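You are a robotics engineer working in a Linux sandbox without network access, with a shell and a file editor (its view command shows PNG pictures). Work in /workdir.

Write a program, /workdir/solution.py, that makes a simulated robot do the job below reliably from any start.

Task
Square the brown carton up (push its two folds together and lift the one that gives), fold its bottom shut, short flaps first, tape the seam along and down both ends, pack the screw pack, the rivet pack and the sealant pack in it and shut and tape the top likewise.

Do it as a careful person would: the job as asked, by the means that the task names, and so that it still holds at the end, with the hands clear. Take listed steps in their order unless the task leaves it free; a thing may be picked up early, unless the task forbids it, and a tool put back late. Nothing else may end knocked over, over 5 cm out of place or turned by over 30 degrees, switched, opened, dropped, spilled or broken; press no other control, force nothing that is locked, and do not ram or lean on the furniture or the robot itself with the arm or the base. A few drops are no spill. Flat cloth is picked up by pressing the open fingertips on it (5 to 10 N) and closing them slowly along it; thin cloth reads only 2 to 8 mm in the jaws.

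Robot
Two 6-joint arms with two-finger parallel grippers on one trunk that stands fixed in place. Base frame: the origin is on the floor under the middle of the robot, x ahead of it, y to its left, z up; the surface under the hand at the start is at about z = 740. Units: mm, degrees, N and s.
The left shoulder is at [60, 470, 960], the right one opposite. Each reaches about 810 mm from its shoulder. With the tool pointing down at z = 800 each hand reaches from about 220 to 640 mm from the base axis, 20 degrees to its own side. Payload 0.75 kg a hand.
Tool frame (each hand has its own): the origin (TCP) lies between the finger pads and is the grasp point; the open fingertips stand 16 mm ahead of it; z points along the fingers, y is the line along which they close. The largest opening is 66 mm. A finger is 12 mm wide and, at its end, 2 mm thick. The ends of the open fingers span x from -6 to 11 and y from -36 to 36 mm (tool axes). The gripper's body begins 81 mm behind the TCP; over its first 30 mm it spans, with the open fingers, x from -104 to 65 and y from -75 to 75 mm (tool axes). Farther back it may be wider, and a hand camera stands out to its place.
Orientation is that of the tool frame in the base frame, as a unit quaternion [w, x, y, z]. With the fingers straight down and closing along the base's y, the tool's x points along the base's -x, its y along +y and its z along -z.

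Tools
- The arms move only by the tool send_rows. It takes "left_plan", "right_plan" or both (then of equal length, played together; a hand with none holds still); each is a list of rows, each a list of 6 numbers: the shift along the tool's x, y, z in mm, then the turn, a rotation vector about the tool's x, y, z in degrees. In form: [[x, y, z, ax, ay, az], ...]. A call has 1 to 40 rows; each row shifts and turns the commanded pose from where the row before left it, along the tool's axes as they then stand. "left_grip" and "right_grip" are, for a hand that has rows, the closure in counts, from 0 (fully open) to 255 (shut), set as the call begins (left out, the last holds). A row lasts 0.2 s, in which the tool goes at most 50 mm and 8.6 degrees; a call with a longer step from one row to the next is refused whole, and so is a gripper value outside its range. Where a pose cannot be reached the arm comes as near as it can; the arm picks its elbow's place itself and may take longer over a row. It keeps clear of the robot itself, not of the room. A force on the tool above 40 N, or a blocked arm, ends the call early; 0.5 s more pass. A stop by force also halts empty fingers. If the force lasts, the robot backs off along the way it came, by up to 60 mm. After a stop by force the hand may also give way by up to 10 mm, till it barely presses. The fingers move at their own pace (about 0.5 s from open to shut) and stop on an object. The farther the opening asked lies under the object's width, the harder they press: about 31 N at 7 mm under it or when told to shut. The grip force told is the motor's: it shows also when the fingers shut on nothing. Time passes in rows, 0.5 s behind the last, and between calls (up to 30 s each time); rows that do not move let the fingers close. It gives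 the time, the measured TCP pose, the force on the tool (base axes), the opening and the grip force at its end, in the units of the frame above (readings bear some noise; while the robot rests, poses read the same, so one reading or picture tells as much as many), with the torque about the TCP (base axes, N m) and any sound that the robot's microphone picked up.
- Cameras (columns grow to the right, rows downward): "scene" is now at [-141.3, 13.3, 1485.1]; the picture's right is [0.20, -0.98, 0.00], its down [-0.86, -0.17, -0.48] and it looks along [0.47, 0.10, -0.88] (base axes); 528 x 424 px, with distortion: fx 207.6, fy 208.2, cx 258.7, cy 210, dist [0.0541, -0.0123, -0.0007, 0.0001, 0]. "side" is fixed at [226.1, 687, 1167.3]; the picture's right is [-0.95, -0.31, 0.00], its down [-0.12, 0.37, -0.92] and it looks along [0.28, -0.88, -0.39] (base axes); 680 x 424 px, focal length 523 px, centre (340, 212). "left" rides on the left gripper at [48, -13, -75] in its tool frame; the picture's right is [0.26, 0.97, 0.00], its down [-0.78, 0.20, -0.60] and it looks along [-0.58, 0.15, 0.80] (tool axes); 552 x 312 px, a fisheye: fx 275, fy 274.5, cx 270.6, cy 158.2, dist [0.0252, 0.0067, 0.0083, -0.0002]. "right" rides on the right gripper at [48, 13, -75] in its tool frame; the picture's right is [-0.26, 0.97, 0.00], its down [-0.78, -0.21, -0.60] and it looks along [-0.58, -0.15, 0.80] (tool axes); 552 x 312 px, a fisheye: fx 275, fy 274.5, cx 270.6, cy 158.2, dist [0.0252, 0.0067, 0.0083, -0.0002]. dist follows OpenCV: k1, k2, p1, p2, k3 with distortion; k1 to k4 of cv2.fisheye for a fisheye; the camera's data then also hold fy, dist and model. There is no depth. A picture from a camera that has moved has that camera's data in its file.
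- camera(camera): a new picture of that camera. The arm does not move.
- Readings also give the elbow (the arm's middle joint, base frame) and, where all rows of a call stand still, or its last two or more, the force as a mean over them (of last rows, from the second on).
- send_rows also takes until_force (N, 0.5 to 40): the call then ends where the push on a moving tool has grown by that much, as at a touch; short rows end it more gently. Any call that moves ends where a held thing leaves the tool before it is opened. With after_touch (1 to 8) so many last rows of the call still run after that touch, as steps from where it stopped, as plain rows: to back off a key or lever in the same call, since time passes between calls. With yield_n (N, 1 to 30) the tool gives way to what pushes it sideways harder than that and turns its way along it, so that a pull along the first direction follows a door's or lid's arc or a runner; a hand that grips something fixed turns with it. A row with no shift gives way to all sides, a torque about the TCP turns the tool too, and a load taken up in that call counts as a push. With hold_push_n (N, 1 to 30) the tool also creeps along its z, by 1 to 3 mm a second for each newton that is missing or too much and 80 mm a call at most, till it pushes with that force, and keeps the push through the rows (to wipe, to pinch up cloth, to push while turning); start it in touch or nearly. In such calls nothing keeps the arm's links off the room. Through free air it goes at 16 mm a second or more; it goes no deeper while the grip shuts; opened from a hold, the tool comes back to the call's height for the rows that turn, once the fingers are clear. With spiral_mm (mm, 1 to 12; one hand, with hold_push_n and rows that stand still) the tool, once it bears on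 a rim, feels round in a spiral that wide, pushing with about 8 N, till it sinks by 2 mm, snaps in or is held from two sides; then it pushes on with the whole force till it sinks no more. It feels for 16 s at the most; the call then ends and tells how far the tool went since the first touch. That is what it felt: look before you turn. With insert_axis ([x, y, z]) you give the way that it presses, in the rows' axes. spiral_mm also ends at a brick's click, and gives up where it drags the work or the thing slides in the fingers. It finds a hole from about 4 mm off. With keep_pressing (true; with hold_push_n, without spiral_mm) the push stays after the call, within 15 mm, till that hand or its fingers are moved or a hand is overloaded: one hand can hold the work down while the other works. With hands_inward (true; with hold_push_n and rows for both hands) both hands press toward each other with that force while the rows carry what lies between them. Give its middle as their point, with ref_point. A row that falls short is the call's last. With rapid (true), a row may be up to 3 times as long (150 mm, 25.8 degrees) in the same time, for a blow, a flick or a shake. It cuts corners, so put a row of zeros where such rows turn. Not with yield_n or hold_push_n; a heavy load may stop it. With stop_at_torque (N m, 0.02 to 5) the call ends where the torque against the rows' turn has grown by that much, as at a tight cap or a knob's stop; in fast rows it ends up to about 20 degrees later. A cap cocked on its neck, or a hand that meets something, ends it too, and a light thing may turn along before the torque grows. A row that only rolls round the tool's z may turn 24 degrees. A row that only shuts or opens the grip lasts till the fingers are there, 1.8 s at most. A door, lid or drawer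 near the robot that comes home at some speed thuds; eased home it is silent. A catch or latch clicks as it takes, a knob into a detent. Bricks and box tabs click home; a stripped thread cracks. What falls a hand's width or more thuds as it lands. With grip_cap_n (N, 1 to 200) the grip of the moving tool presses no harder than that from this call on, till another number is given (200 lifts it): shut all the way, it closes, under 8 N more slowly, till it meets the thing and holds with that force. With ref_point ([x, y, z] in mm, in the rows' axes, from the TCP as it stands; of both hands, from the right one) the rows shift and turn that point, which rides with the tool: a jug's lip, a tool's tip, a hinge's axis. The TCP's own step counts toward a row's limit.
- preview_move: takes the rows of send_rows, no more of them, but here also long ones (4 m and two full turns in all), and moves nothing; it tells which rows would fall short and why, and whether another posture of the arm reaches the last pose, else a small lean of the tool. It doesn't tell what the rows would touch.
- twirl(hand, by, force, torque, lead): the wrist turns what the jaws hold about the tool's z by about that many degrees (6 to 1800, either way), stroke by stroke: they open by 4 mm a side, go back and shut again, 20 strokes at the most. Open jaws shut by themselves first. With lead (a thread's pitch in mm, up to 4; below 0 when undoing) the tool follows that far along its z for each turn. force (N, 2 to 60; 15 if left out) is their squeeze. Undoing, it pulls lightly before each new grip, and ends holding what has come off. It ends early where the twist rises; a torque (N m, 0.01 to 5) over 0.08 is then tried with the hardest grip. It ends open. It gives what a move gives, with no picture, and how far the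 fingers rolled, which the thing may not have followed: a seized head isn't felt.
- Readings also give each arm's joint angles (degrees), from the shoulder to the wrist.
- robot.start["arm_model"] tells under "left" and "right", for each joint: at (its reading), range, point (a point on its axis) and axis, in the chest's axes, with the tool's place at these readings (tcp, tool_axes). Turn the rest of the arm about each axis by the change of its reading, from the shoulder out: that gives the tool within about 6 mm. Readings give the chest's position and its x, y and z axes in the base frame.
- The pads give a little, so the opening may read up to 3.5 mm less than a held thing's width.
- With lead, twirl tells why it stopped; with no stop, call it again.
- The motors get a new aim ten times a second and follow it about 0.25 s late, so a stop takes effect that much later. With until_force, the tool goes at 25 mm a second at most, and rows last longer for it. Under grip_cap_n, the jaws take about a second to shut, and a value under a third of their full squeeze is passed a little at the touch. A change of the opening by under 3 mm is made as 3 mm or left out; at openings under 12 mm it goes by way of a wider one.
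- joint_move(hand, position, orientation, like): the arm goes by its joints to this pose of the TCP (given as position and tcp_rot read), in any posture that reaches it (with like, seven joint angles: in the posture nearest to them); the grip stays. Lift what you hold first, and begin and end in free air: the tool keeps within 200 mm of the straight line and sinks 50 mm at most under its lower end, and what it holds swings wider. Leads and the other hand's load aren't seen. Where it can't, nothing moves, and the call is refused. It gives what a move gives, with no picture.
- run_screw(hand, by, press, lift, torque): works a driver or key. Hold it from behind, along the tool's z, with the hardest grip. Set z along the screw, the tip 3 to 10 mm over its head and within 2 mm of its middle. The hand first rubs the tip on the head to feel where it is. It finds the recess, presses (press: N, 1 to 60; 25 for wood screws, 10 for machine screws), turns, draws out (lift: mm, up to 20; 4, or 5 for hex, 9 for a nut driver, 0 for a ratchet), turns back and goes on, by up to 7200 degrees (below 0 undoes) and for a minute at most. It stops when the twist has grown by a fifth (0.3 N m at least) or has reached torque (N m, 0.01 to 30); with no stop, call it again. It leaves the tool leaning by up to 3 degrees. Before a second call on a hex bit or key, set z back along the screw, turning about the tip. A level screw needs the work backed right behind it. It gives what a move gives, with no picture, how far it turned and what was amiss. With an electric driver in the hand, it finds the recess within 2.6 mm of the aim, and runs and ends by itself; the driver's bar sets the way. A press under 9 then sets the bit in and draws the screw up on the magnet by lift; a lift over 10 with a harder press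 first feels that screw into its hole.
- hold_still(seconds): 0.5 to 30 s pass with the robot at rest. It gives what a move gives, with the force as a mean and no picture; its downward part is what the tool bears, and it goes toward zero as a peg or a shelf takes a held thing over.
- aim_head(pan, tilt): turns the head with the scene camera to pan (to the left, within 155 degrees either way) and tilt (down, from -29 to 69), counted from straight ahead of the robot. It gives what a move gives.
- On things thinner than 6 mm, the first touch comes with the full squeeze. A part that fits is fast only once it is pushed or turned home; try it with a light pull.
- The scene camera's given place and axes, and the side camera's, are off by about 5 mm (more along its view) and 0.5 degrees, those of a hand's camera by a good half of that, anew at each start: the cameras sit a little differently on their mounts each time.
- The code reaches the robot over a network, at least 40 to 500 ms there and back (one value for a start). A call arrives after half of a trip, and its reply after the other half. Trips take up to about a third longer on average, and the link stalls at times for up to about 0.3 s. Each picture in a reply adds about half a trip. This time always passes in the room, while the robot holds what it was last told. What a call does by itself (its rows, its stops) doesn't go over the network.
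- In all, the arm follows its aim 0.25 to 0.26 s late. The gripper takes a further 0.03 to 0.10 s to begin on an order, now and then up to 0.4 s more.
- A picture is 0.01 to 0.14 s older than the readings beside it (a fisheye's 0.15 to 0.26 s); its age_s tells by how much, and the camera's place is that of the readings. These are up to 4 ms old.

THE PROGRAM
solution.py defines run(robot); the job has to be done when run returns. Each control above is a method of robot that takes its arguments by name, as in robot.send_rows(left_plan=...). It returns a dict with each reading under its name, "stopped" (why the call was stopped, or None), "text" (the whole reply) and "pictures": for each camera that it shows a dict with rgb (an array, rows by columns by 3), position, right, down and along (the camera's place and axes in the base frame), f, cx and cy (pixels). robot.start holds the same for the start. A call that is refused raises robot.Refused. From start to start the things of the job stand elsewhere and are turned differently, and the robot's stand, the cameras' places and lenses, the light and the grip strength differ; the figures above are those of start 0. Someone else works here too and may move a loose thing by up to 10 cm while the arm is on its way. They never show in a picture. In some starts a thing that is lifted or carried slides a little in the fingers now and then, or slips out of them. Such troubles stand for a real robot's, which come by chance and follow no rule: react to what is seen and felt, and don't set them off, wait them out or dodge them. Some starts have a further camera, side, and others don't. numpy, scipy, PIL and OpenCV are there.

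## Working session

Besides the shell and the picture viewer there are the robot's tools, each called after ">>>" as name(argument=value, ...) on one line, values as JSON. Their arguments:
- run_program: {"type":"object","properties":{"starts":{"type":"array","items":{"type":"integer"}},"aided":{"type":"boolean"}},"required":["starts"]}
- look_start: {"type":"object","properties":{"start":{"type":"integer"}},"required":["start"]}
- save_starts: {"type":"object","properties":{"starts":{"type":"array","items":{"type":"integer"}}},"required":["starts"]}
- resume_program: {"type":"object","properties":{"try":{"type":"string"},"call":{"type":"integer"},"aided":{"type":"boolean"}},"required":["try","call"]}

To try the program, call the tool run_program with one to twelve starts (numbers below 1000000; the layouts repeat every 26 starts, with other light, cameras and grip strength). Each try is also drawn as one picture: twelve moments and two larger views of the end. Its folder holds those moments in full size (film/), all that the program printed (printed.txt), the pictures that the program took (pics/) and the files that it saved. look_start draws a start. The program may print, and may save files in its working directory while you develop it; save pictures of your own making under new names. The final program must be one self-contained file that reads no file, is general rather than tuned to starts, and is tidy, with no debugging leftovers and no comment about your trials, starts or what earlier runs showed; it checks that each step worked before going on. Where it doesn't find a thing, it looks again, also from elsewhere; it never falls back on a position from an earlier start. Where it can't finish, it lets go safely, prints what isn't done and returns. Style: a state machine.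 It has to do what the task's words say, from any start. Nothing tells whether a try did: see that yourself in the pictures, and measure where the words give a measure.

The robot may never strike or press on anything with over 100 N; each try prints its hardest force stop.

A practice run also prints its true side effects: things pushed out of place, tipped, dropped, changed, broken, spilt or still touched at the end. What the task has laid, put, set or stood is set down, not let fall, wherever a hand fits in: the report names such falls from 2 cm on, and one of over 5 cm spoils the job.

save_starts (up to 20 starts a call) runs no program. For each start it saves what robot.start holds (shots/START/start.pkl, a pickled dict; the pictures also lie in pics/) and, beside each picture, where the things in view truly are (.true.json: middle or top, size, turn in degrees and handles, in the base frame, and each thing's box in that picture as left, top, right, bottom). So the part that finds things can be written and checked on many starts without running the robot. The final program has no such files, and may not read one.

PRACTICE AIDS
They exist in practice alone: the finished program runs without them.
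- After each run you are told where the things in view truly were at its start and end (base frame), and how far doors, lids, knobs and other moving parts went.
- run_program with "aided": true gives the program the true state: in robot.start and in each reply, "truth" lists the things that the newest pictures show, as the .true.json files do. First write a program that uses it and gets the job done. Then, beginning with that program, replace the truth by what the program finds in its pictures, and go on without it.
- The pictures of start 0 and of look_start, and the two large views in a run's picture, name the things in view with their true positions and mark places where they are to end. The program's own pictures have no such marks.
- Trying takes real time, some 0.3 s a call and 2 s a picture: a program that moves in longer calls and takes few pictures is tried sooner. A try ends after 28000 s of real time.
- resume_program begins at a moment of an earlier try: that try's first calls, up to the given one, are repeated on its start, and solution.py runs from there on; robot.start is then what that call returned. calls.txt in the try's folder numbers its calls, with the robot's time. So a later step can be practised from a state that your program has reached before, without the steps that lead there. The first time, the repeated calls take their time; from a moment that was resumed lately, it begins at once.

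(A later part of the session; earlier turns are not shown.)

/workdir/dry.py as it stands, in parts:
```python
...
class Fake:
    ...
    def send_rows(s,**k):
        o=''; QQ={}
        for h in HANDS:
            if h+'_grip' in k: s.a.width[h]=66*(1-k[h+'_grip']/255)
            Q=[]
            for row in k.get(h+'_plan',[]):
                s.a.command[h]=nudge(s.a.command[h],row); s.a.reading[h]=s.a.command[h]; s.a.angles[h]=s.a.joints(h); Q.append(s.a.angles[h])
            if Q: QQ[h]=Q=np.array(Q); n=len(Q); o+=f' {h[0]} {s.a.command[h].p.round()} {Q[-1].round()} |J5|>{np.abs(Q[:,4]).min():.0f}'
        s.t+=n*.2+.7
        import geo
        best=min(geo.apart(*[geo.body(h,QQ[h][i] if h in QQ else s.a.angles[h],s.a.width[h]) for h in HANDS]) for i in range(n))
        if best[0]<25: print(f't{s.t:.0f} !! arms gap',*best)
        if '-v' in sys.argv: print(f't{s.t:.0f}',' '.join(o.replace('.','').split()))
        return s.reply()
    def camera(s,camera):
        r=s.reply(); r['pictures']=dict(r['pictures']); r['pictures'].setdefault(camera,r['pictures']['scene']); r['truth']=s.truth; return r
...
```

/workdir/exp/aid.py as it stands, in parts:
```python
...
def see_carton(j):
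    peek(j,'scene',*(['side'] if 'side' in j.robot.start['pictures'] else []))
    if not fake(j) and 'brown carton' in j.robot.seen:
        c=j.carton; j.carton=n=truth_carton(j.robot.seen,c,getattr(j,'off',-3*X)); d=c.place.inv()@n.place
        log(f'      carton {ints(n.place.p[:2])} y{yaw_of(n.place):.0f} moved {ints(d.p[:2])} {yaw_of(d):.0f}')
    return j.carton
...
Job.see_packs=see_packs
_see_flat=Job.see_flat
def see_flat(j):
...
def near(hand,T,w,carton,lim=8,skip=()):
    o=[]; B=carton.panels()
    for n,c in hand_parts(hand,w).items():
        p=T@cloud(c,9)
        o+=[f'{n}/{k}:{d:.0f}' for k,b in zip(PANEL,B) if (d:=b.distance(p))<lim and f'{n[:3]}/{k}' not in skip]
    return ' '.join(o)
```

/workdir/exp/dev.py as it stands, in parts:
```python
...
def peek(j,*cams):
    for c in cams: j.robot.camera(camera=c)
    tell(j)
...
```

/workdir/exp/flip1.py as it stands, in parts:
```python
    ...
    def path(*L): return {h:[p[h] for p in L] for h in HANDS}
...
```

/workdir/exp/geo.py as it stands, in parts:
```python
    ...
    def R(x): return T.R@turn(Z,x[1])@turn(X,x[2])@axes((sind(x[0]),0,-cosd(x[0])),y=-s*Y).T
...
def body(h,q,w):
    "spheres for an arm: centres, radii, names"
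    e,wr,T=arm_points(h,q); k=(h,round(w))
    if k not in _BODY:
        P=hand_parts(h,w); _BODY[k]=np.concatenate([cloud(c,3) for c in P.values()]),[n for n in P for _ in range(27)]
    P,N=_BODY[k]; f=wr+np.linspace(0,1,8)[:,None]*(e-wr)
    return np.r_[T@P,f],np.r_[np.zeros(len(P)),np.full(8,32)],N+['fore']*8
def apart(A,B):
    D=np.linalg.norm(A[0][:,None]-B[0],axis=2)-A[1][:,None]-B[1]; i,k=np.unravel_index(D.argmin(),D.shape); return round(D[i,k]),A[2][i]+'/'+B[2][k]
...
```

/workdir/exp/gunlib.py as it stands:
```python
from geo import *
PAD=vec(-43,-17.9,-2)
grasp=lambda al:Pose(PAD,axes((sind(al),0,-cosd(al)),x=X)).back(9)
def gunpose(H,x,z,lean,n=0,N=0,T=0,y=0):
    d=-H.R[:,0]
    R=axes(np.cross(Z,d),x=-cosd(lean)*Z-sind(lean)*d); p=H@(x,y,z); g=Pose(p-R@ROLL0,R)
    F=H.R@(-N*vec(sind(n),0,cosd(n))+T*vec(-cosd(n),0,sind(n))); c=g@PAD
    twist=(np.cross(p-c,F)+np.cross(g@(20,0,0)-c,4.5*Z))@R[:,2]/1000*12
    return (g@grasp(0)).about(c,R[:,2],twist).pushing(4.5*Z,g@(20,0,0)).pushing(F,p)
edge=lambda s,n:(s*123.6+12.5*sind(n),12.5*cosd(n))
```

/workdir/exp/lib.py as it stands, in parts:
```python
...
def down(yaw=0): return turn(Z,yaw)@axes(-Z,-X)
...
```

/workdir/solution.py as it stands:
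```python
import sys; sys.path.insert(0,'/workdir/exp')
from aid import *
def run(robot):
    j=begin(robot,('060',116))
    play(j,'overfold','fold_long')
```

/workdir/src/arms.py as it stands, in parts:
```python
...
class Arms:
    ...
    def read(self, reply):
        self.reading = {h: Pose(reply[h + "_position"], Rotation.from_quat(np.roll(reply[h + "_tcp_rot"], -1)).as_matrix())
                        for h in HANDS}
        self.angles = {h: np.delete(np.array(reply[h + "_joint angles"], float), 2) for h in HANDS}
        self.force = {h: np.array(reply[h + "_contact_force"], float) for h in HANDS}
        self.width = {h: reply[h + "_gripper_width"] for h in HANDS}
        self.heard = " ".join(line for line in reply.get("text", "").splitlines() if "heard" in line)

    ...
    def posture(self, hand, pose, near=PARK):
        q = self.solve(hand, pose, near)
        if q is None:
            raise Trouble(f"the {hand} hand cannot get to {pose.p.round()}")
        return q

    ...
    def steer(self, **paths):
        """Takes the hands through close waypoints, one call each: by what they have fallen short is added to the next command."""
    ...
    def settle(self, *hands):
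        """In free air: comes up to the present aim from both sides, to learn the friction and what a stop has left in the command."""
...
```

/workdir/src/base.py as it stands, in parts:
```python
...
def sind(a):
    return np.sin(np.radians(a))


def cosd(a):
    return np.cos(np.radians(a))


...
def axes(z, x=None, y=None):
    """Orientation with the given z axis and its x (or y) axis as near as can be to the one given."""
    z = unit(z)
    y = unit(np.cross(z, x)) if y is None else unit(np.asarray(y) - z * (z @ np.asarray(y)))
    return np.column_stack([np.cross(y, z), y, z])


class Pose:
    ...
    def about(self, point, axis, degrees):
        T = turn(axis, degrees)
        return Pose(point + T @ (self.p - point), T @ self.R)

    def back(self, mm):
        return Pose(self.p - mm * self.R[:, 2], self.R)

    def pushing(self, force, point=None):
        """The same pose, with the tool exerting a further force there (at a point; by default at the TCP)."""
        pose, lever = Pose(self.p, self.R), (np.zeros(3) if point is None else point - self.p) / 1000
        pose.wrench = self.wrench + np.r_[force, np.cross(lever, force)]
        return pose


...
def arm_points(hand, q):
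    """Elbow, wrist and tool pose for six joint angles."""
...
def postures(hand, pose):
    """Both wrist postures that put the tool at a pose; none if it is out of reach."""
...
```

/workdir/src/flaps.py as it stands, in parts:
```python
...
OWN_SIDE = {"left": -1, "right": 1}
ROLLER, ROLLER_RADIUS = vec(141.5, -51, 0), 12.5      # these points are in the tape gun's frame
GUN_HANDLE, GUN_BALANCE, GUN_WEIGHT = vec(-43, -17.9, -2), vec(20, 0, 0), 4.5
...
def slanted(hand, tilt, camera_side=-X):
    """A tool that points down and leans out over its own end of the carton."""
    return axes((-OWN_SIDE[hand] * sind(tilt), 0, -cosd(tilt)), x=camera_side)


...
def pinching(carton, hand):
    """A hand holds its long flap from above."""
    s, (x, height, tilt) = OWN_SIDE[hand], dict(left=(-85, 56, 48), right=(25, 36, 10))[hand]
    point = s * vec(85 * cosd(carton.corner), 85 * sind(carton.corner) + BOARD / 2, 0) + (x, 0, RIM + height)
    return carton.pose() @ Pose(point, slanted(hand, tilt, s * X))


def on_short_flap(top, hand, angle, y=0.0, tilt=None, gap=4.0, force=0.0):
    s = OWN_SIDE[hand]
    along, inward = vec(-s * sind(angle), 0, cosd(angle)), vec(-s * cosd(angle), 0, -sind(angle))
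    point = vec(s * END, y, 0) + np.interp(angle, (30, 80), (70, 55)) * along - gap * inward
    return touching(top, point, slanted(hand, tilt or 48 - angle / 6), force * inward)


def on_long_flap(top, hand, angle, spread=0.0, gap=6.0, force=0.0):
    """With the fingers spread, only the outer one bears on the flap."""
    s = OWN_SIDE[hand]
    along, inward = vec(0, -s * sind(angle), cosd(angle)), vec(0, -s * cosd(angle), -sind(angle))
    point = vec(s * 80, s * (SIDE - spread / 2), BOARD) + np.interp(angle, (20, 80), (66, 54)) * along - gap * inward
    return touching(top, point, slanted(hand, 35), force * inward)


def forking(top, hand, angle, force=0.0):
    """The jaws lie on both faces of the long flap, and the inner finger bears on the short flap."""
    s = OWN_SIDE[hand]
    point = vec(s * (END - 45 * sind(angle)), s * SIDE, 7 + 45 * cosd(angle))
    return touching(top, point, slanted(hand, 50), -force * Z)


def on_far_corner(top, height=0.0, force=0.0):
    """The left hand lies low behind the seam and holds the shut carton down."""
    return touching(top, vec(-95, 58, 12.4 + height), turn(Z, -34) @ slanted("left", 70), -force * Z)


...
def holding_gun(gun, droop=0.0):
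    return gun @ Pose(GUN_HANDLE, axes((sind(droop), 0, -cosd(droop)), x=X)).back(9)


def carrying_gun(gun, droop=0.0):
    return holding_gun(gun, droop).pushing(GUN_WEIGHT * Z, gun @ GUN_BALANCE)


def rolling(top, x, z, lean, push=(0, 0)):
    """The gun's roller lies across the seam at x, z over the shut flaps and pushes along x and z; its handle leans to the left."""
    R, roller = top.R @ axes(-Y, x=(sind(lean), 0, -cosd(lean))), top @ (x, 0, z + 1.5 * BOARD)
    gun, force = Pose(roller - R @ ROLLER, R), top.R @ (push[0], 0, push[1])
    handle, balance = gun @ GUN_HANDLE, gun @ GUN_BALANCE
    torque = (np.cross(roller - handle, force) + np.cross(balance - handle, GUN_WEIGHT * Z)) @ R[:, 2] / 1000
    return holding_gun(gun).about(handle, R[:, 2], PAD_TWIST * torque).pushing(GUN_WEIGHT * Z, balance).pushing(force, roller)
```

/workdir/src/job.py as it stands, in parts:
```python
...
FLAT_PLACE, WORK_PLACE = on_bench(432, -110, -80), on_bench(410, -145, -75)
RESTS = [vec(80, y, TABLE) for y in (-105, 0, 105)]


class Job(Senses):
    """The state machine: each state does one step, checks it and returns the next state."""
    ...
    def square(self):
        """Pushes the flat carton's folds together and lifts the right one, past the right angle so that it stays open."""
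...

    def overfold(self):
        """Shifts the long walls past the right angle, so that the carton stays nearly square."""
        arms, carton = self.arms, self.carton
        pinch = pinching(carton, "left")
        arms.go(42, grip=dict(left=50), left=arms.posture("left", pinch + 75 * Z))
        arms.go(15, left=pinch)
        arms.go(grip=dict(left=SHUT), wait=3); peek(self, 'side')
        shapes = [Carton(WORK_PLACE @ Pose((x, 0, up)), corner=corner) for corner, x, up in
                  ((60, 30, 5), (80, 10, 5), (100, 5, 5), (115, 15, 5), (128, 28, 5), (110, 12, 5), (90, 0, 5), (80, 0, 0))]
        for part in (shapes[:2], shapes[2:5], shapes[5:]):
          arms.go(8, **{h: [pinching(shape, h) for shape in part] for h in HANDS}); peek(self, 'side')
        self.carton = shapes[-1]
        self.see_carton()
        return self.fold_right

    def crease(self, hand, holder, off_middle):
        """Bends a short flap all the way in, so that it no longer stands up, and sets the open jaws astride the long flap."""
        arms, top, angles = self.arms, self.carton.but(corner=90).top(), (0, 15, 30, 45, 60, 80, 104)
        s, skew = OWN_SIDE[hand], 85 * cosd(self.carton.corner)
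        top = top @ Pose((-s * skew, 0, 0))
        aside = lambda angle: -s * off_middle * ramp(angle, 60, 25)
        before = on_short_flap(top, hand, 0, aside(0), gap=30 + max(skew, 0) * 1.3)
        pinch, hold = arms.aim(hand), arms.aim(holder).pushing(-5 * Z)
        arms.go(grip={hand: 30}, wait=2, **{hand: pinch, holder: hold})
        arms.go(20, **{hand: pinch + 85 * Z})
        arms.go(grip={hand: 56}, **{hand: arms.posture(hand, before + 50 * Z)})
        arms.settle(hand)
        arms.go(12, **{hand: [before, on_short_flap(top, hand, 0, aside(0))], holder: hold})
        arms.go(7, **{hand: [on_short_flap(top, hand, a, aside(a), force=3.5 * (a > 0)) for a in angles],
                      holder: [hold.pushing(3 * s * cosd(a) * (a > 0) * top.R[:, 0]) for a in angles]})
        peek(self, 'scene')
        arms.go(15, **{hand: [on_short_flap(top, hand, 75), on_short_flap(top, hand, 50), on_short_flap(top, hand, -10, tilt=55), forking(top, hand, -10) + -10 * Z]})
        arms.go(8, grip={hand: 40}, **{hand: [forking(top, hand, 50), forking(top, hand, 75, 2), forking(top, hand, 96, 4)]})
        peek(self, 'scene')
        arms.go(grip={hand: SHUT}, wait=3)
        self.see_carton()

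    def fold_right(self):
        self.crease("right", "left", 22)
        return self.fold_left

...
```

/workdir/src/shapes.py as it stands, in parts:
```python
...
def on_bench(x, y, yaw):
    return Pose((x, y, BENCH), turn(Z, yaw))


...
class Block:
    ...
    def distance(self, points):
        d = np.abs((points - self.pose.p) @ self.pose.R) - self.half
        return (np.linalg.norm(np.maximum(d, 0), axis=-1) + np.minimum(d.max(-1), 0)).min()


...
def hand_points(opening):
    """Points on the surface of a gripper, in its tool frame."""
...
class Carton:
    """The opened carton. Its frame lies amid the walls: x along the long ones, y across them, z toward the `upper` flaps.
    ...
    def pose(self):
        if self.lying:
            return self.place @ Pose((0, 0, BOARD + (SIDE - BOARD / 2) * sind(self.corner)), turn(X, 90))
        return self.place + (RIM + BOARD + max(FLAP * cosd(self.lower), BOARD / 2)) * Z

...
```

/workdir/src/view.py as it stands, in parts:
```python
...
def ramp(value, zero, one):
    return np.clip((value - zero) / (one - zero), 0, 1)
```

```bash
cd /workdir && grep -n "def ramp" -A3 src/*.py; cat exp/tape1.py; echo -----; cat exp/tape2.py; echo -----; cat exp/flip1.py; ls exp; cat runs/048*/solution.py 2>/dev/null | head -40; ls runs/048*/ | head -30
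```

```text
src/view.py:65:def ramp(value, zero, one):
src/view.py-66-    return np.clip((value - zero) / (one - zero), 0, 1)
import sys; sys.path.insert(0,'/workdir/exp')
from geo import *
def run(robot):
    j=begin(robot,('042',299)); a=j.arms; fake=robot.__class__.__name__=='Fake'
    H=j.H; d=-H.R[:,0]; PAD=vec(-43,-17.9,-2)
    grasp=lambda al:Pose(PAD,axes((sind(al),0,-cosd(al)),x=X)).back(9)
    def see(c='side'): j.robot.camera(camera=c); true_gun(j)
    G=on_bench(439,-569,13)+29*Z; T=G@grasp(0)
    Q=lambda x,y,h,t=40:H@tip_at((x,y,h),axes((sind(t),0,-cosd(t)),x=-X))
    a.move(right=T.back(6),left=Q(-95,0,40),step=20); a.steer(right=[T]); a.move(grip=dict(right=0),wait=3,left=[Q(-95,0,2),Q(-95,0,2).pushing(-14*Z)],step=8); see('scene')
    a.move(right=T+260*Z,step=20); see('scene')
    out=unit(vec(340,-30,0)); S=Pose(SHOULDER['right']*(1,1,0)+440*out+(740+154+43)*Z,axes(-out,x=-Z))@Pose(-PAD)
    hang=lambda g,al:(g@grasp(al)).pushing(4.5*Z,g@(20,0,0))
    q=lambda T:a.solve('right',T,vec(0,0,100,0,0,0))
    a.move(right=q((S+90*Z)@grasp(48)),step=25,swing=6); see()
    a.move(right=[hang(S+10*Z,48),(S@grasp(48)).pushing(-5*Z)],step=10); see()
    a.move(right=[(S@grasp(al)).pushing(-5*Z) for al in (36,24,12,0)],swing=4); see()
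    a.move(right=hang(S+140*Z,0)); see(); mark(j)
    def gun(x,z,lean,n=0,N=0,T=0):
        R=axes(np.cross(Z,d),x=-cosd(lean)*Z-sind(lean)*d); p=H@(x,0,z); g=Pose(p-R@ROLL0,R)
        F=H.R@(-N*vec(sind(n),0,cosd(n))+T*vec(-cosd(n),0,sind(n))); c=g@PAD
        twist=(np.cross(p-c,F)+np.cross(g@(20,0,0)-c,4.5*Z))@R[:,2]/1000*8
        return (g@grasp(0)).about(c,R[:,2],twist).pushing(4.5*Z,g@(20,0,0)).pushing(F,p)
    def go(*pts,step=6): a.move(right=[gun(*p) for p in pts],step=step,swing=4); see()
    edge=lambda s,n:(s*123.6+12.5*sind(n),12.5*cosd(n))
    go((170,-45,-8),step=25)
    go((136,-45,-8),(136,-45,-8,90,2),step=4)
    go((136,-45,-8,90,4))
    go((136,-35,-8,90,3,2),(136,-5,-8,90,3,2))
    go(*[(*edge(1,n),-5,n,3,2) for n in (90,60,30,0)],(100,12.5,0,0,5,2))
    go((20,12.5,5,0,6,2)); tell(j); mark(j)
    go((20,12.5,5,0,9,0))
    a.move(left=[Q(-95,0,2),Q(-110,0,50),PARK])
    go((-115,12.5,45,0,8,2)); tell(j); mark(j)
    go(*[(*edge(-1,n),52,n,N,2) for n,N in ((0,6),(-30,4),(-60,2),(-90,1.5))]); tell(j)
    go((-130,-50,55,-90,1.5,2)); tell(j); mark(j)
    for L in (38,25,10): go((-130,-50,L,-90,1.5,1)); tell(j)
    go((-190,-30,10),(-190,60,0)); peek(j,'scene')
-----
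import sys; sys.path.insert(0,'/workdir/exp')
from gunlib import *
def run(robot):
    j=begin(robot,('043',327)); a=j.arms; H=j.H
    def see(c='side'): j.robot.camera(camera=c); 'red tape gun' in j.robot.seen and true_gun(j)
    def go(*pts,step=6): a.move(right=[gunpose(H,*p) for p in pts],step=step,swing=4); see()
    Q=lambda x,y,h,t=72,az=-32:H@tip_at((x,y,h),turn(Z,az)@axes((sind(t),0,-cosd(t)),x=-X))
    a.move(left=[Q(-95,0,4,40,0),Q(-105,0,40,40,0),a.solve('left',Q(-95,58,35),PARK)],grip=dict(left=30)); a.move(left=[Q(-95,58,7),Q(-95,58,7).pushing(-14*Z)],step=6); see()
    go((-110,12.5,20,0,5),step=12)
    go((-138,10,25,0,3),step=3)
    go((-140,-12,40))
    go((-136,-12,42,-90,2))
    go((-136,-12,42,-90,5)); mark(j)
    go((-136,-35,46,-90,5))
    go((-136,-55,48,-90,5)); tell(j)
    go((-136,-55,48),(-150,-55,48),step=15)
    a.move(left=[Q(-95,58,7),Q(-95,58,25),Q(-200,110,25),Q(-400,110,60)]); a.move(left=PARK); go((-200,-45,25),step=15); go((-235,-45,15),step=15); go((-270,-45,10),step=15); go((-220,60,0),(120,80,0),step=25); mark(j)
    a.move(left=aim_cam(j,'left',H@(-290,0,110),H@(-110,0,-10)),grip=dict(left=66)); peek(j,'left')
-----
import sys; sys.path.insert(0,'/workdir/exp')
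from geo import *
def run(robot):
    j=begin(robot,('039',289)); a=j.arms; a.unsettled=set(HANDS)
    def hold(B,h,tilt,out=0,F=0,roll=0):
        o={}
        for hand,s in(('left',-1),('right',1)):
            R=axes((-s*sind(tilt),0,-cosd(tilt)),x=Z)@turn(Z,-s*roll)
            o[hand]=(B@tip_at((s*(125+out),0,h),R)).pushing(-s*F*B.R[:,0],B@(s*124,0,h))
        return o
    def path(*L): return {h:[p[h] for p in L] for h in HANDS}
    B=j.box; near=dict(left=vec(45,30,90,100,30,70),right=vec(0,20,100,60,80,50))
    a.move(grip=dict(left=66,right=66),**{h:a.solve(h,p,near[h]) for h,p in hold(B,240,70,70).items()}); a.settle(*HANDS); log(a.friction)
    a.move(step=20,**path(hold(B,135,70,40),hold(B,135,70,10))); a.move(step=3,**path(hold(B,135,70,0),hold(B,135,70,0,14))); peek(j,'side')
    a.move(step=8,**hold(B,165,70,0,14)); peek(j,'side'); robot.hold_still(seconds=3); j.robot.n+=1; peek(j,'side')
    B1=on_bench(410,-190,-78)
    a.move(step=12,swing=3,**hold(B1,200,90,0,14)); peek(j,'side'); mark(j)
    for r in (45,90,135,180):
        a.move(swing=5,**hold(B1,200,90,0,14,r)); peek(j,'side')
    a.move(step=12,swing=3,**path(hold(B1,100,58,0,14,180),hold(B1,55,55,0,14,180))); peek(j,'side')
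    a.move(step=8,**path(hold(B1,55,55,0,0,180),hold(B1,65,55,40,0,180))); a.move(**hold(B1,240,70,70,0,180)); j.park(*HANDS)
    peek(j,'scene','side'); mark(j)
__pycache__
aid.py
arms_old.py
cal.pkl
calfit.py
calmodel.py
calmodel2.py
carry1.py
dev.py
fing.py
flip1.py
fold1.py
fold2.py
fold3.py
fold4.py
fold5.py
geo.py
gunlib.py
lib.py
rect.py
standup.py
stiff.py
stiff2.py
t_cal.py
tape1.py
tape2.py
import sys; sys.path.insert(0,'/workdir/exp')
from gunlib import *
def run(robot):
    j=begin(robot,('043',327)); a=j.arms; H=j.H
    def see(c='side'): j.robot.camera(camera=c); 'red tape gun' in j.robot.seen and true_gun(j)
    def go(*pts,step=6): a.move(right=[gunpose(H,*p) for p in pts],step=step,swing=4); see()
    Q=lambda x,y,h,t=72,az=-32:H@tip_at((x,y,h),turn(Z,az)@axes((sind(t),0,-cosd(t)),x=-X))
    a.move(left=[Q(-95,0,4,40,0),Q(-105,0,40,40,0),a.solve('left',Q(-95,58,35),PARK)],grip=dict(left=30)); a.move(left=[Q(-95,58,7),Q(-95,58,7).pushing(-14*Z)],step=6); see()
    go((-110,12.5,20,0,5),step=12)
    go((-138,10,25,0,3),step=3)
    go((-140,-12,40))
    go((-136,-12,42,-90,2))
    go((-136,-12,42,-90,5)); mark(j)
    go((-136,-35,46,-90,5))
    go((-136,-55,48,-90,5)); tell(j)
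    go((-136,-55,48),(-150,-55,48),step=15)
    a.move(left=[Q(-95,58,7),Q(-95,58,25),Q(-200,110,25),Q(-400,110,60)]); a.move(left=PARK); go((-200,-45,25),step=15); go((-235,-45,15),step=15); go((-270,-45,10),step=15); go((-220,60,0),(120,80,0),step=25); mark(j)
    a.move(left=aim_cam(j,'left',H@(-290,0,110),H@(-110,0,-10)),grip=dict(left=66)); peek(j,'left')
calls.txt
ck_341.pkl
ck_358.pkl
film
film.png
joints2.txt
log.txt
p330_side.pkl
p330_side.png
p332_side.pkl
p332_side.png
p334_side.pkl
p334_side.png
p336_side.pkl
p336_side.png
p338_side.pkl
p338_side.png
p340_side.pkl
p340_side.png
p343_side.pkl
p343_side.png
p345_side.pkl
p345_side.png
p347_side.pkl
p347_side.png
p351_side.pkl
p351_side.png
p353_side.pkl
p353_side.png
p355_side.pkl
```

```bash
cd /workdir && cat > /tmp/t.py <<'E'
import sys; sys.path.insert(0,'/workdir/exp')
from aid import *
for x,height,tilt,w in ((-85,56,48,50),(-45,56,48,40),(-35,56,48,40),(-35,50,45,40),(-45,56,40,40)):
    print(x,height,tilt,w)
    def P(carton):
        point = -vec(85 * cosd(carton.corner), 85 * sind(carton.corner) + BOARD / 2, 0) + (x, 0, RIM + height)
        return carton.pose() @ Pose(point, slanted('left', tilt, -X))
    for c in (35,42):
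        C=Carton(WORK_PLACE @ Pose((85 * cosd(c) - 15, 0, 0)), corner=c); print('  ',c,near('left',P(C),w,C,12),postures('left',P(C))[0])
    for c,dx in ((60,20),(90,-5),(110,-20),(128,-25)):
        C=Carton(WORK_PLACE @ Pose((dx, 0, 5)), corner=c); ql=postures('left',P(C)); qr=postures('right',pinching(C,'right'))
        print('  ',c,near('left',P(C),3,C,8,('tip/Nup','fin/Nup')),ql and ql[0],qr and qr[0],ql and qr and apart(body('left',ql[0],3),body('right',qr[0],3)))
E
python3 /tmp/t.py
```

```text
-85 56 48 50
   35 tip+/Lup:-2 fing+/Lup:2 [ 58.6  22.9  86.6  28.1  26.4 -36.7]
   42 tip+/Lup:-2 fing+/Lup:-2 [ 59.6  22.5  87.3  27.   25.8 -35.1]
   60 tip+/Lup:-1 fing+/Lup:-2 [ 61.4  20.1  90.1  24.7  24.7 -31.8] [ 26.5  31.7  62.7   9.9  83.7 -79.4] (155, 'd405/d405')
   90 fing+/Lup:-2 [ 63.3  22.7  85.9  20.5  25.4 -26.5] [ 33.3  39.3  49.5   9.5  88.1 -71.7] (112, 'rail/d405')
   110 fing+/Lup:-2 [ 63.1  25.5  81.4  19.7  27.1 -25.7] [ 37.9  42.8  43.1   9.2  90.2 -66.8] (82, 'rail/d405')
   128 fing+/Lup:-2 rail/Lup:2 [ 62.   29.6  74.6  19.5  30.  -25.8] [ 41.1  42.8  43.1   9.   89.7 -63.6] (30, 'rail/rail')
-45 56 48 40
   35 tip+/Lup:-0 fing+/Lup:-2 rail/Lup:6 rail/Nup:1 [ 59.9  30.2  74.4  22.6  30.3 -30. ]
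   42 tip+/Lup:7 fing+/Lup:-2 rail/Lup:6 rail/Nup:1 [ 60.8  29.8  75.1  21.6  29.7 -28.5]
   60 fing+/Lup:-1 rail/Lup:5 rail/Nup:1 [ 62.5  27.3  78.3  19.7  28.4 -25.9] [ 26.5  31.7  62.7   9.9  83.7 -79.4] (129, 'rail/d405')
   90 fing+/Lup:4 rail/Lup:-1 rail/Nup:1 [ 64.3  30.3  73.3  16.1  29.9 -21.3] [ 33.3  39.3  49.5   9.5  88.1 -71.7] (95, 'rail/d405')
   110 fing+/Lup:6 rail/Lup:1 rail/Nup:1 [ 64.   33.5  67.9  15.5  32.1 -20.6] [ 37.9  42.8  43.1   9.2  90.2 -66.8] (52, 'rail/rail')
   128 fing+/Lup:8 rail/Lup:2 rail/Nup:1 eye/Lup:8 [ 63.   38.2  59.5  15.3  35.8 -20.6] [ 41.1  42.8  43.1   9.   89.7 -63.6] (14, 'rail/rail')
-35 56 48 40
   35 tip+/Lup:6 fing+/Lup:-1 rail/Lup:3 rail/Nup:-2 eye/Lup:6 eye/Nup:6 [ 60.2  32.2  71.   21.3  31.5 -28.4]
   42 fing+/Lup:-2 rail/Lup:1 rail/Nup:-2 eye/Lup:6 eye/Nup:6 [ 61.1  31.8  71.7  20.3  30.9 -27. ]
   60 fing+/Lup:-1 rail/Lup:-0 rail/Nup:-2 eye/Lup:5 eye/Nup:6 [ 62.8  29.3  75.1  18.5  29.6 -24.5] [ 26.5  31.7  62.7   9.9  83.7 -79.4] (121, 'rail/d405')
   90 rail/Lup:4 rail/Nup:-2 eye/Lup:4 eye/Nup:6 [ 64.5  32.4  69.8  15.2  31.2 -20.1] [ 33.3  39.3  49.5   9.5  88.1 -71.7] (93, 'rail/d405')
   110 rail/Lup:7 rail/Nup:-2 eye/Lup:2 eye/Nup:6 [ 64.2  35.7  64.   14.5  33.6 -19.5] [ 37.9  42.8  43.1   9.2  90.2 -66.8] (46, 'rail/rail')
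   128 rail/Lup:7 rail/Nup:-2 eye/Lup:1 eye/Nup:6 [ 63.2  40.8  55.   14.3  37.7 -19.4] [ 41.1  42.8  43.1   9.   89.7 -63.6] (14, 'rail/rail')
-35 50 45 40
   35 tip+/Lup:6 fing+/Lup:-2 rail/Lup:2 rail/Nup:-2 eye/Lup:5 eye/Nup:5 [ 60.4  33.7  68.2  17.9  35.4 -25.2]
   42 fing+/Lup:-2 rail/Lup:0 rail/Nup:-2 eye/Lup:5 eye/Nup:5 [ 61.3  33.2  69.   17.1  34.8 -23.9]
   60 fing+/Lup:-2 rail/Lup:-1 rail/Nup:-2 eye/Lup:5 eye/Nup:5 [ 63.   30.7  72.4  15.5  33.5 -21.6] [ 26.5  31.7  62.7   9.9  83.7 -79.4] (119, 'rail/d405')
   90 rail/Lup:4 rail/Nup:-2 eye/Lup:4 eye/Nup:5 [ 64.6  33.9  66.9  12.7  35.4 -17.8] [ 33.3  39.3  49.5   9.5  88.1 -71.7] (92, 'rail/rail')
   110 rail/Lup:6 rail/Nup:-2 eye/Lup:3 eye/Nup:5 [ 64.4  37.3  60.9  12.3  37.9 -17.3] [ 37.9  42.8  43.1   9.2  90.2 -66.8] (44, 'rail/rail')
   128 rail/Lup:7 rail/Nup:-2 eye/Lup:1 eye/Nup:5 [ 63.4  42.7  51.1  12.2  42.4 -17.3] [ 41.1  42.8  43.1   9.   89.7 -63.6] (15, 'rail/rail')
-45 56 40 40
   35 tip+/Lup:0 fing+/Lup:-2 rail/Lup:10 rail/Nup:6 [ 60.5  33.6  65.   13.6  43.2 -21.2]
   42 tip+/Lup:7 fing+/Lup:-2 rail/Lup:10 rail/Nup:6 eye/Lup:12 [ 61.4  33.1  65.7  12.9  42.7 -20.1]
   60 fing+/Lup:2 rail/Nup:6 [ 63.   30.5  69.3  11.6  41.5 -18. ] [ 26.5  31.7  62.7   9.9  83.7 -79.4] (119, 'rail/d405')
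   90 rail/Nup:6 [ 64.7  33.9  63.5   9.6  43.5 -14.9] [ 33.3  39.3  49.5   9.5  88.1 -71.7] (92, 'rail/d405')
   110 rail/Nup:6 eye/Lup:7 [ 64.4  37.5  57.1   9.4  46.3 -14.7] [ 37.9  42.8  43.1   9.2  90.2 -66.8] (46, 'rail/rail')
   128 rail/Nup:6 eye/Lup:6 [ 63.4  43.4  46.5   9.5  51.1 -14.9] [ 41.1  42.8  43.1   9.   89.7 -63.6] (14, 'rail/rail')
```

```bash
cd /workdir && sed -i 's/^for x,height,tilt,w in .*/for x,height,tilt,w in ((-55,74,42,40),(-45,74,40,36),(-45,78,42,36)):/; s/((60,20),(90,-5),(110,-20),(128,-25))/((60,20),(90,-5),(130,-10))/' /tmp/t.py && python3 /tmp/t.py
```

```text
-55 74 42 40
   35 tip+/Lup:-2 fing+/Lup:-2 [ 60.1  29.8  68.8  15.1  41.4 -22.7]
   42 tip+/Lup:1 fing+/Lup:-2 [ 61.   29.4  69.5  14.4  40.9 -21.5]
   60  [ 62.7  26.8  72.8  12.9  39.8 -19.2] [ 26.5  31.7  62.7   9.9  83.7 -79.4] (126, 'rail/d405')
   90  [ 64.4  30.   67.4  10.7  41.5 -16. ] [ 33.3  39.3  49.5   9.5  88.1 -71.7] (94, 'rail/d405')
   130  [ 63.3  44.4  42.2   9.9  52.5 -14.8] [ 40.   40.4  47.5   9.1  87.9 -65. ] (13, 'rail/rail')
-45 74 40 36
   35 tip+/Lup:2 fing+/Lup:-2 [ 60.5  33.1  62.4  12.9  46.2 -20.2]
   42 tip+/Lup:9 fing+/Lup:1 [ 61.4  32.6  63.2  12.2  45.7 -19.1]
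   60  [ 63.   29.9  66.8  11.   44.5 -17.1] [ 26.5  31.7  62.7   9.9  83.7 -79.4] (116, 'rail/d405')
   90  [ 64.7  33.4  60.8   9.1  46.6 -14.2] [ 33.3  39.3  49.5   9.5  88.1 -71.7] (91, 'rail/d405')
   130  [ 63.6  51.6  27.7   8.3  61.5 -12.8] [ 40.   40.4  47.5   9.1  87.9 -65. ] (5, 'd405/fore')
-45 78 42 36
   35 tip+/Lup:2 fing+/Lup:0 [ 60.3  31.9  64.5  14.2  43.4 -21.4]
   42 tip+/Lup:9 fing+/Lup:4 [ 61.2  31.4  65.3  13.5  42.9 -20.3]
   60  [ 62.9  28.8  68.8  12.1  41.7 -18.2] [ 26.5  31.7  62.7   9.9  83.7 -79.4] (117, 'rail/d405')
   90  [ 64.6  32.2  63.   10.1  43.7 -15.1] [ 33.3  39.3  49.5   9.5  88.1 -71.7] (92, 'rail/d405')
   130  [ 63.5  48.6  33.5   9.2  56.8 -13.6] [ 40.   40.4  47.5   9.1  87.9 -65. ] (8, 'd405/fore')
```

```bash
cd /workdir && python3 - <<'E'
import re
s=open('src/job.py').read()
i=s.index('    def overfold(self):')
s=s[:i]+'''    def overfold(self):
        """Shifts the long walls past the right angle, so that the carton stays nearly square."""
        arms, carton = self.arms, self.carton
        pinch = pinching(carton, "left")
        arms.go(42, grip=dict(left=40), left=arms.posture("left", pinch + 60 * Z))
        arms.go(12, left=pinch)
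        arms.go(grip=dict(left=SHUT), wait=3); peek(self, 'side')
        shapes = [Carton(WORK_PLACE @ Pose((x, 0, up)), corner=corner) for corner, x, up in
                  ((60, 25, 3), (80, 5, 3), (100, 0, 3), (115, 5, 3), (128, 12, 3), (110, 5, 3), (90, 0, 3), (80, 0, 0))]
        for part in (shapes[:5], shapes[5:]):
          arms.go(8, **{h: [pinching(shape, h) for shape in part] for h in HANDS}); peek(self, 'side')
        arms.go(grip=dict(left=30), wait=2, right=pinching(shapes[-1], "right").pushing(-5 * Z))
        arms.go(20, left=[pinching(shapes[-1], "left") + 50 * Z, on_short_flap(shapes[-1].top(), "left", 0, 22, gap=70) + 50 * Z])
        self.carton = shapes[-1]
        self.see_carton()
        return self.fold_left

    def crease(self, *hands):
        """Bends short flaps all the way in, so that they no longer stand up, and takes the long flaps with the fingers on the short ones."""
        arms, angles = self.arms, (0, 15, 30, 45, 60, 80, 104)
        holder, = set(HANDS) - set(hands) or [None]
        top = self.carton.top() @ Pose((OWN_SIDE.get(holder, 0) * 85 * cosd(self.carton.corner), 0, 0))
        aside = lambda angle: OWN_SIDE.get(holder, 0) * 22 * ramp(angle, 60, 25)
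        hold = {holder: [arms.aim(holder).pushing(top.R @ (-3 * OWN_SIDE[holder] * cosd(a) * (a > 0), 0, -5)) for a in angles]} if holder else {}
        arms.go(grip={h: 56 for h in hands}, **{h: arms.posture(h, on_short_flap(top, h, 0, aside(0), gap=50) + 50 * Z) for h in hands})
        arms.settle(*hands)
        arms.go(12, **{h: [on_short_flap(top, h, 0, aside(0), gap=gap) for gap in (50, 4)] for h in hands})
        arms.go(7, **{h: [on_short_flap(top, h, a, aside(a), force=3.5 * (a > 0)) for a in angles] for h in hands}, **hold)
        peek(self, 'scene')
        arms.go(15, **{h: [on_short_flap(top, h, 75), on_short_flap(top, h, 50), on_short_flap(top, h, -10, tilt=55), forking(top, h, -10) + -10 * Z] for h in hands})
        arms.go(8, grip={h: 40 for h in hands}, **{h: [forking(top, h, 50), forking(top, h, 75, 2), forking(top, h, 90, 3)] for h in hands})
        peek(self, 'scene', *hands)
        arms.go(grip={h: SHUT for h in hands}, wait=3)
        self.see_carton()

    def fold_left(self):
        self.crease("left")
        return self.fold_right

    def fold_right(self):
        arms, pinch = self.arms, self.arms.aim("right")
        arms.go(grip=dict(right=30), wait=2, right=pinch)
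        arms.go(20, right=pinch + 85 * Z)
        self.crease("right")
        return self.fold_long

    def fold_long(self):
        """Bends the long flaps in over the short ones; then one hand after the other lets go and pushes its flap down."""
        arms, top = self.arms, self.carton.top()
        grips = {h: arms.aim(h) for h in HANDS}
        bent = lambda h, angle: grips[h].about(top @ (0, OWN_SIDE[h] * SIDE, BOARD), top.R[:, 0], OWN_SIDE[h] * angle)
        arms.go(swing=3, **{h: [bent(h, a).pushing(-4 * Z) for a in (15, 30, 45, 52)] for h in HANDS})
        for hand, spread in (("right", SHUT), ("left", OPEN)):
            loose, before = bent(hand, 35) + 6 * Z, on_long_flap(top, hand, 0, spread)
            arms.go(swing=4, **{hand: loose})
            arms.go(grip={hand: 16}, wait=1)
            arms.go(15, **{hand: [loose.back(45), loose.back(85)]})
            peek(self, 'scene', 'side')
            arms.go(20, grip={hand: spread}, **{hand: [before + OWN_SIDE[hand] * 60 * top.R[:, 0], before]})
            make_way = dict(left=[bent("left", a).pushing(-8 * Z) for a in (48, 40, 25, 20, 20)]) if hand == "right" else {}
            arms.go(7, **{hand: [on_long_flap(top, hand, a, spread, force=f) for a, f in ((25, 0), (45, 3), (65, 6), (80, 9), (90, 15))]}, **make_way)
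            peek(self, 'scene', 'side')
        arms.go(right=[on_long_flap(top, "right", 90), on_long_flap(top, "right", 90) + 100 * Z, PARK])
        self.see_carton()
        return self.fetch_gun

    def fetch_gun(self):
        """Picks the tape gun up by its handle, and stands it on its roller to turn it square between the fingers."""
        arms, pose = self.arms, holding_gun(self.see_gun())
        arms.go(42, grip=dict(right=44), right=arms.posture("right", pose + 150 * Z))
        arms.settle("right")
        arms.go(20, right=pose + 60 * Z)
        arms.steer(right=[pose + 50 * Z, pose + 8 * Z, pose])
        arms.go(grip=dict(right=SHUT), wait=3)
        arms.go(20, right=pose + 260 * Z)
        arms.go(25, 6, right=arms.posture("right", holding_gun(GUN_STAND + 90 * Z, 48), LEVEL))
        arms.go(10, right=[carrying_gun(GUN_STAND + 10 * Z, 48), holding_gun(GUN_STAND, 48).pushing(-5 * Z)])
        arms.go(swing=4, right=[holding_gun(GUN_STAND, droop).pushing(-5 * Z) for droop in (36, 24, 12, 0)])
        arms.go(right=carrying_gun(GUN_STAND + 140 * Z))
        peek(self, 'scene', 'side')
        return self.tape

    def tape(self):
        """Rolls the tape up the right end, along the seam and down the left end; the left hand holds the carton all the while."""
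        arms, top, wall, r = self.arms, self.carton.top(), END + BOARD / 2 + ROLLER_RADIUS, ROLLER_RADIUS

        def roll(step, *stages):
            arms.go(step, 4, right=[rolling(top, *stage) for stage in stages])
            peek(self, 'side')

        roll(25, (wall + 60, 20, -30), (wall + 30, -58, -35))
        roll(4, (wall, -58, -35), (wall, -58, -35, (-6, 0)))
        roll(6, (wall, -12, -35, (-6, 2)))
        roll(6, (wall, -10, -35), (wall + 4, 10, -30), (wall - 8, r + 14, -15), (105, r + 10, -5), (105, r, 0), (105, r, 0, (0, -6)))
        roll(6, (20, r, 5, (-2, -6)), (20, r, 5, (0, -9)))
        straddle = arms.aim("left")
        arms.go(grip=dict(left=30), left=[straddle, straddle + 40 * Z, arms.posture("left", on_far_corner(top, 28))])
        arms.go(6, left=[on_far_corner(top), on_far_corner(top, force=14)])
        roll(12, (-110, r, 20, (0, -5)))
        roll(3, (-wall - 2, 10, 25, (0, -3)))
        roll(6, (-wall - 4, -12, 40), (-wall, -12, 42, (2, 0)), (-wall, -12, 42, (5, 0)))
        roll(6, (-wall, -35, 46, (5, 0)), (-wall, -55, 48, (5, 0)))
        roll(15, (-wall, -55, 48), (-wall - 14, -55, 48))
        arms.go(left=[on_far_corner(top), *[on_far_corner(top, up) + top.R @ (x, y, 0) for x, y, up in ((0, 0, 18), (-105, 52, 18), (-305, 52, 53))], PARK])
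        roll(15, (-200, -45, 25), (-215, -45, 25))
        roll(25, (-200, 60, 20), (120, 80, 0))
        return self.return_gun

    def return_gun(self):
        arms, pose = self.arms, holding_gun(self.gun)
        arms.go(25, 6, right=[carrying_gun(GUN_STAND + 200 * Z), arms.posture("right", pose + 240 * Z)])
        arms.go(10, right=pose + 2 * Z)
        arms.go(grip=dict(right=44), wait=2)
        arms.go(right=[pose + 120 * Z, PARK])
        self.see_carton()
        return None
'''
s=s.replace('RESTS = [vec(80, y, TABLE) for y in (-105, 0, 105)]','''RESTS = [vec(80, y, TABLE) for y in (-105, 0, 105)]
GUN_STAND = Pose((498, -509, BENCH + 197), axes((-1, 0.09, 0), x=-Z)) @ Pose(-GUN_HANDLE)
LEVEL = vec(0, 0, 100, 0, 0, 0)''')
open('src/job.py','w').write(s)
s=open('src/flaps.py').read()
s=s.replace('left=(-85, 56, 48)','left=(-60, 80, 44)')
open('src/flaps.py','w').write(s)
s=open('exp/aid.py').read()
s=s.replace("_see_flat=Job","""def see_gun(j):
    j.robot.camera(camera='scene'); t=j.robot.seen['red tape gun']; j.gun=on_bench(*(vec(*t['centre'])+getattr(j,'off',-3*X))[:2],t['yaw'])+29*Z; return j.gun
Job.see_gun=see_gun
_see_flat=Job""")
open('exp/aid.py','w').write(s)
s=open('dry.py').read()
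s=s.replace("        if '-v' in sys.argv","""        for h in QQ:
            P=np.concatenate([arm_points(h,q)[2]@hand_points(round(s.a.width[h])) for q in QQ[h]]); d=ROBOT_TABLE.distance(P)
            if d<15 or P[:,2].min()<745: print(f't{s.t:.0f} !! {h} table {d:.0f} lowest {P[:,2].min():.0f}')
        if '-v' in sys.argv""")
open('dry.py','w').write(s)
E
grep -o "\[gun[^]]*\]" runs/061*/log.txt | head -2
sed -i "s/play(j,'overfold','fold_long')/play(j,'overfold')/" solution.py; ./dry.py -v | cut -c1-170
```

```text
t4 l [ 339 -98 1066] [ 60 28 61 16 48 -20] |J5|>48
t6 l [339 -94 999] [ 60 29 72 19 37 -24] |J5|>37
t7 l [339 -94 999] [ 60 29 72 19 37 -24] |J5|>37
t13 !! arms gap 13 rail/rail
t13 l [ 352 -167 1008] [ 62 48 36 13 52 -15] |J5|>35 r [ 473 -109 967] [ 37 37 53 10 85 -67] |J5|>79
t16 l [ 314 -91 1014] [ 63 25 76 17 35 -21] |J5|>35 r [ 506 -161 965] [ 31 36 54 11 85 -74] |J5|>85
t18 l [ 314 -91 1014] [ 63 25 76 17 35 -21] |J5|>35 r [ 505 -162 956] [ 31 37 55 10 85 -74] |J5|>85
t21 l [ 385 62 1066] [ 43 6 96 40 39 -53] |J5|>38
t22 l [ 396 24 1059] [ 45 13 87 36 40 -47] |J5|>40
t24 l [ 409 -20 1009] [ 48 23 82 37 34 -48] |J5|>32
t29 l [400 -86 921] [ 55 46 51 15 55 -24] |J5|>34 r [ 506 -165 956] [ 31 37 55 10 85 -74] |J5|>85
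t33 l [303 -40 985] [ 61 15 99 35 17 -40] |J5|>17
t36 l [318 -93 935] [ 63 29 87 33 17 -37] |J5|>17
t37 l [318 -93 935] [ 63 29 87 33 17 -37] |J5|>17
t38 r [ 506 -161 965] [ 31 36 54 11 85 -74] |J5|>85
t40 r [ 507 -160 1041] [ 31 43 28 11 106 -70] |J5|>89
t46 r [ 436 -316 1056] [ 1 10 90 47 91 74] |J5|>91
t49 r [ 424 -270 1004] [ 8 12 99 49 80 71] |J5|>80
t54 l [317 -91 930] [ 63 29 87 32 17 -37] |J5|>17 r [ 428 -209 915] [22 20 97 34 64 84] |J5|>64
t57 r [ 532 -246 970] [ 8 36 68 50 86 76] |J5|>66
t60 r [ 515 -196 926] [14 37 74 52 77 75] |J5|>77
t62 r [ 515 -196 926] [14 37 74 52 77 75] |J5|>77
t66 l [338 -90 931] [ 49 40 79 84 50 -50] |J5|>19 r [ 506 -202 931] [ 14 23 109 93 50 -4] |J5|>49
t68 r [ 513 -198 947] [14 24 98 73 54 29] |J5|>50
t69 r [ 513 -198 947] [14 24 98 73 54 29] |J5|>54
t71 r [ 496 -272 992] [ 4 15 103 67 63 31] |J5|>55
t74 r [ 528 -207 1003] [17 34 58 36 86 91] |J5|>64
t78 l [323 -86 933] [ 57 31 85 60 29 -51] |J5|>29 r [ 462 -229 925] [17 25 89 36 71 80] |J5|>71
t79 l [334 -92 950] [ 53 34 81 73 40 -51] |J5|>32
t80 l [334 -92 950] [ 53 34 81 73 40 -51] |J5|>40
t82 l [ 342 -18 1002] [ 46 21 93 71 46 -53] |J5|>41
t85 l [ 335 -78 1009] [ 60 29 65 13 51 -19] |J5|>42
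t89 l [389 -49 906] [ 53 37 70 19 45 -30] |J5|>45
t93 r [ 373 -470 1177] [ -0 -16 85 1 94 -0] |J5|>71
t99 r [ 407 -598 920] [-21 8 108 1 64 145] |J5|>64
t100 r [ 406 -598 830] [-21 17 115 1 48 145] |J5|>48
t101 r [ 410 -598 826] [-20 18 115 1 47 144] |J5|>47
t103 r [ 410 -598 784] [-20 23 116 1 40 144] |J5|>40
t104 r [ 410 -598 776] [-20 25 116 1 38 144] |J5|>38
t105 r [ 410 -598 776] [-20 25 116 1 38 144] |J5|>38
t109 r [ 409 -599 1043] [-21 1 92 1 85 145] |J5|>42
t115 r [ 492 -508 1039] [ -5 -10 116 1 31 0] |J5|>31
t118 r [ 488 -508 930] [ -5 -0 127 0 13 0] |J5|>13
t121 r [ 485 -511 927] [ -5 19 147 1 -75 1] |J5|>2
t123 r [ 489 -510 1097] [ -5 -13 140 1 -40 0] |J5|>40
t126 r [ 482 -439 1007] [ -4 2 146 -21 -62 48] |J5|>37
t129 r [ 470 -395 1011] [ 5 0 148 -13 -61 55] |J5|>61
t131 r [ 473 -395 1071] [ 5 -10 144 -16 -49 63] |J5|>49
t139 r [ 443 -282 1123] [ 36 -17 135 42 -35 -39] |J5|>28
t144 r [ 416 -184 1117] [ 56 -7 125 63 -49 -60] |J5|>36
t147 l [463 -20 980] [ 34 47 59 78 68 -102] |J5|>45
t149 l [457 -13 911] [ 34 51 63 77 67 -106] |J5|>67
t153 r [ 369 -12 1120] [ 74 17 93 79 -63 -87] |J5|>50
t157 r [ 357 31 1118] [ 77 24 83 82 -65 -96] |J5|>63
t160 r [ 359 68 1079] [ 78 35 73 82 -68 -126] |J5|>65
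t163 r [ 355 84 1025] [ 79 42 71 80 -69 -126] |J5|>68
t165 r [ 337 107 1027] [ 81 45 65 81 -69 -119] |J5|>69
t172 l [ 372 466 1182] [ -1 -16 85 3 94 -1] |J5|>67
t174 r [ 337 105 1070] [ 81 41 63 83 -68 -101] |J5|>68
t179 r [ 441 -303 1205] [ 33 -25 126 57 -23 -55] |J5|>23
t188 r [ 418 -599 1013] [-20 2 96 1 78 140] |J5|>2
t189 r [ 411 -599 1014] [-21 3 95 1 81 145] |J5|>81
t194 r [ 405 -598 772] [-21 25 117 1 39 145] |J5|>39
t196 r [ 405 -598 772] [-21 25 117 1 39 145] |J5|>39
t202 r [ 374 -468 1182] [ -0 -16 84 1 94 -0] |J5|>44
dry ok, time 202
```

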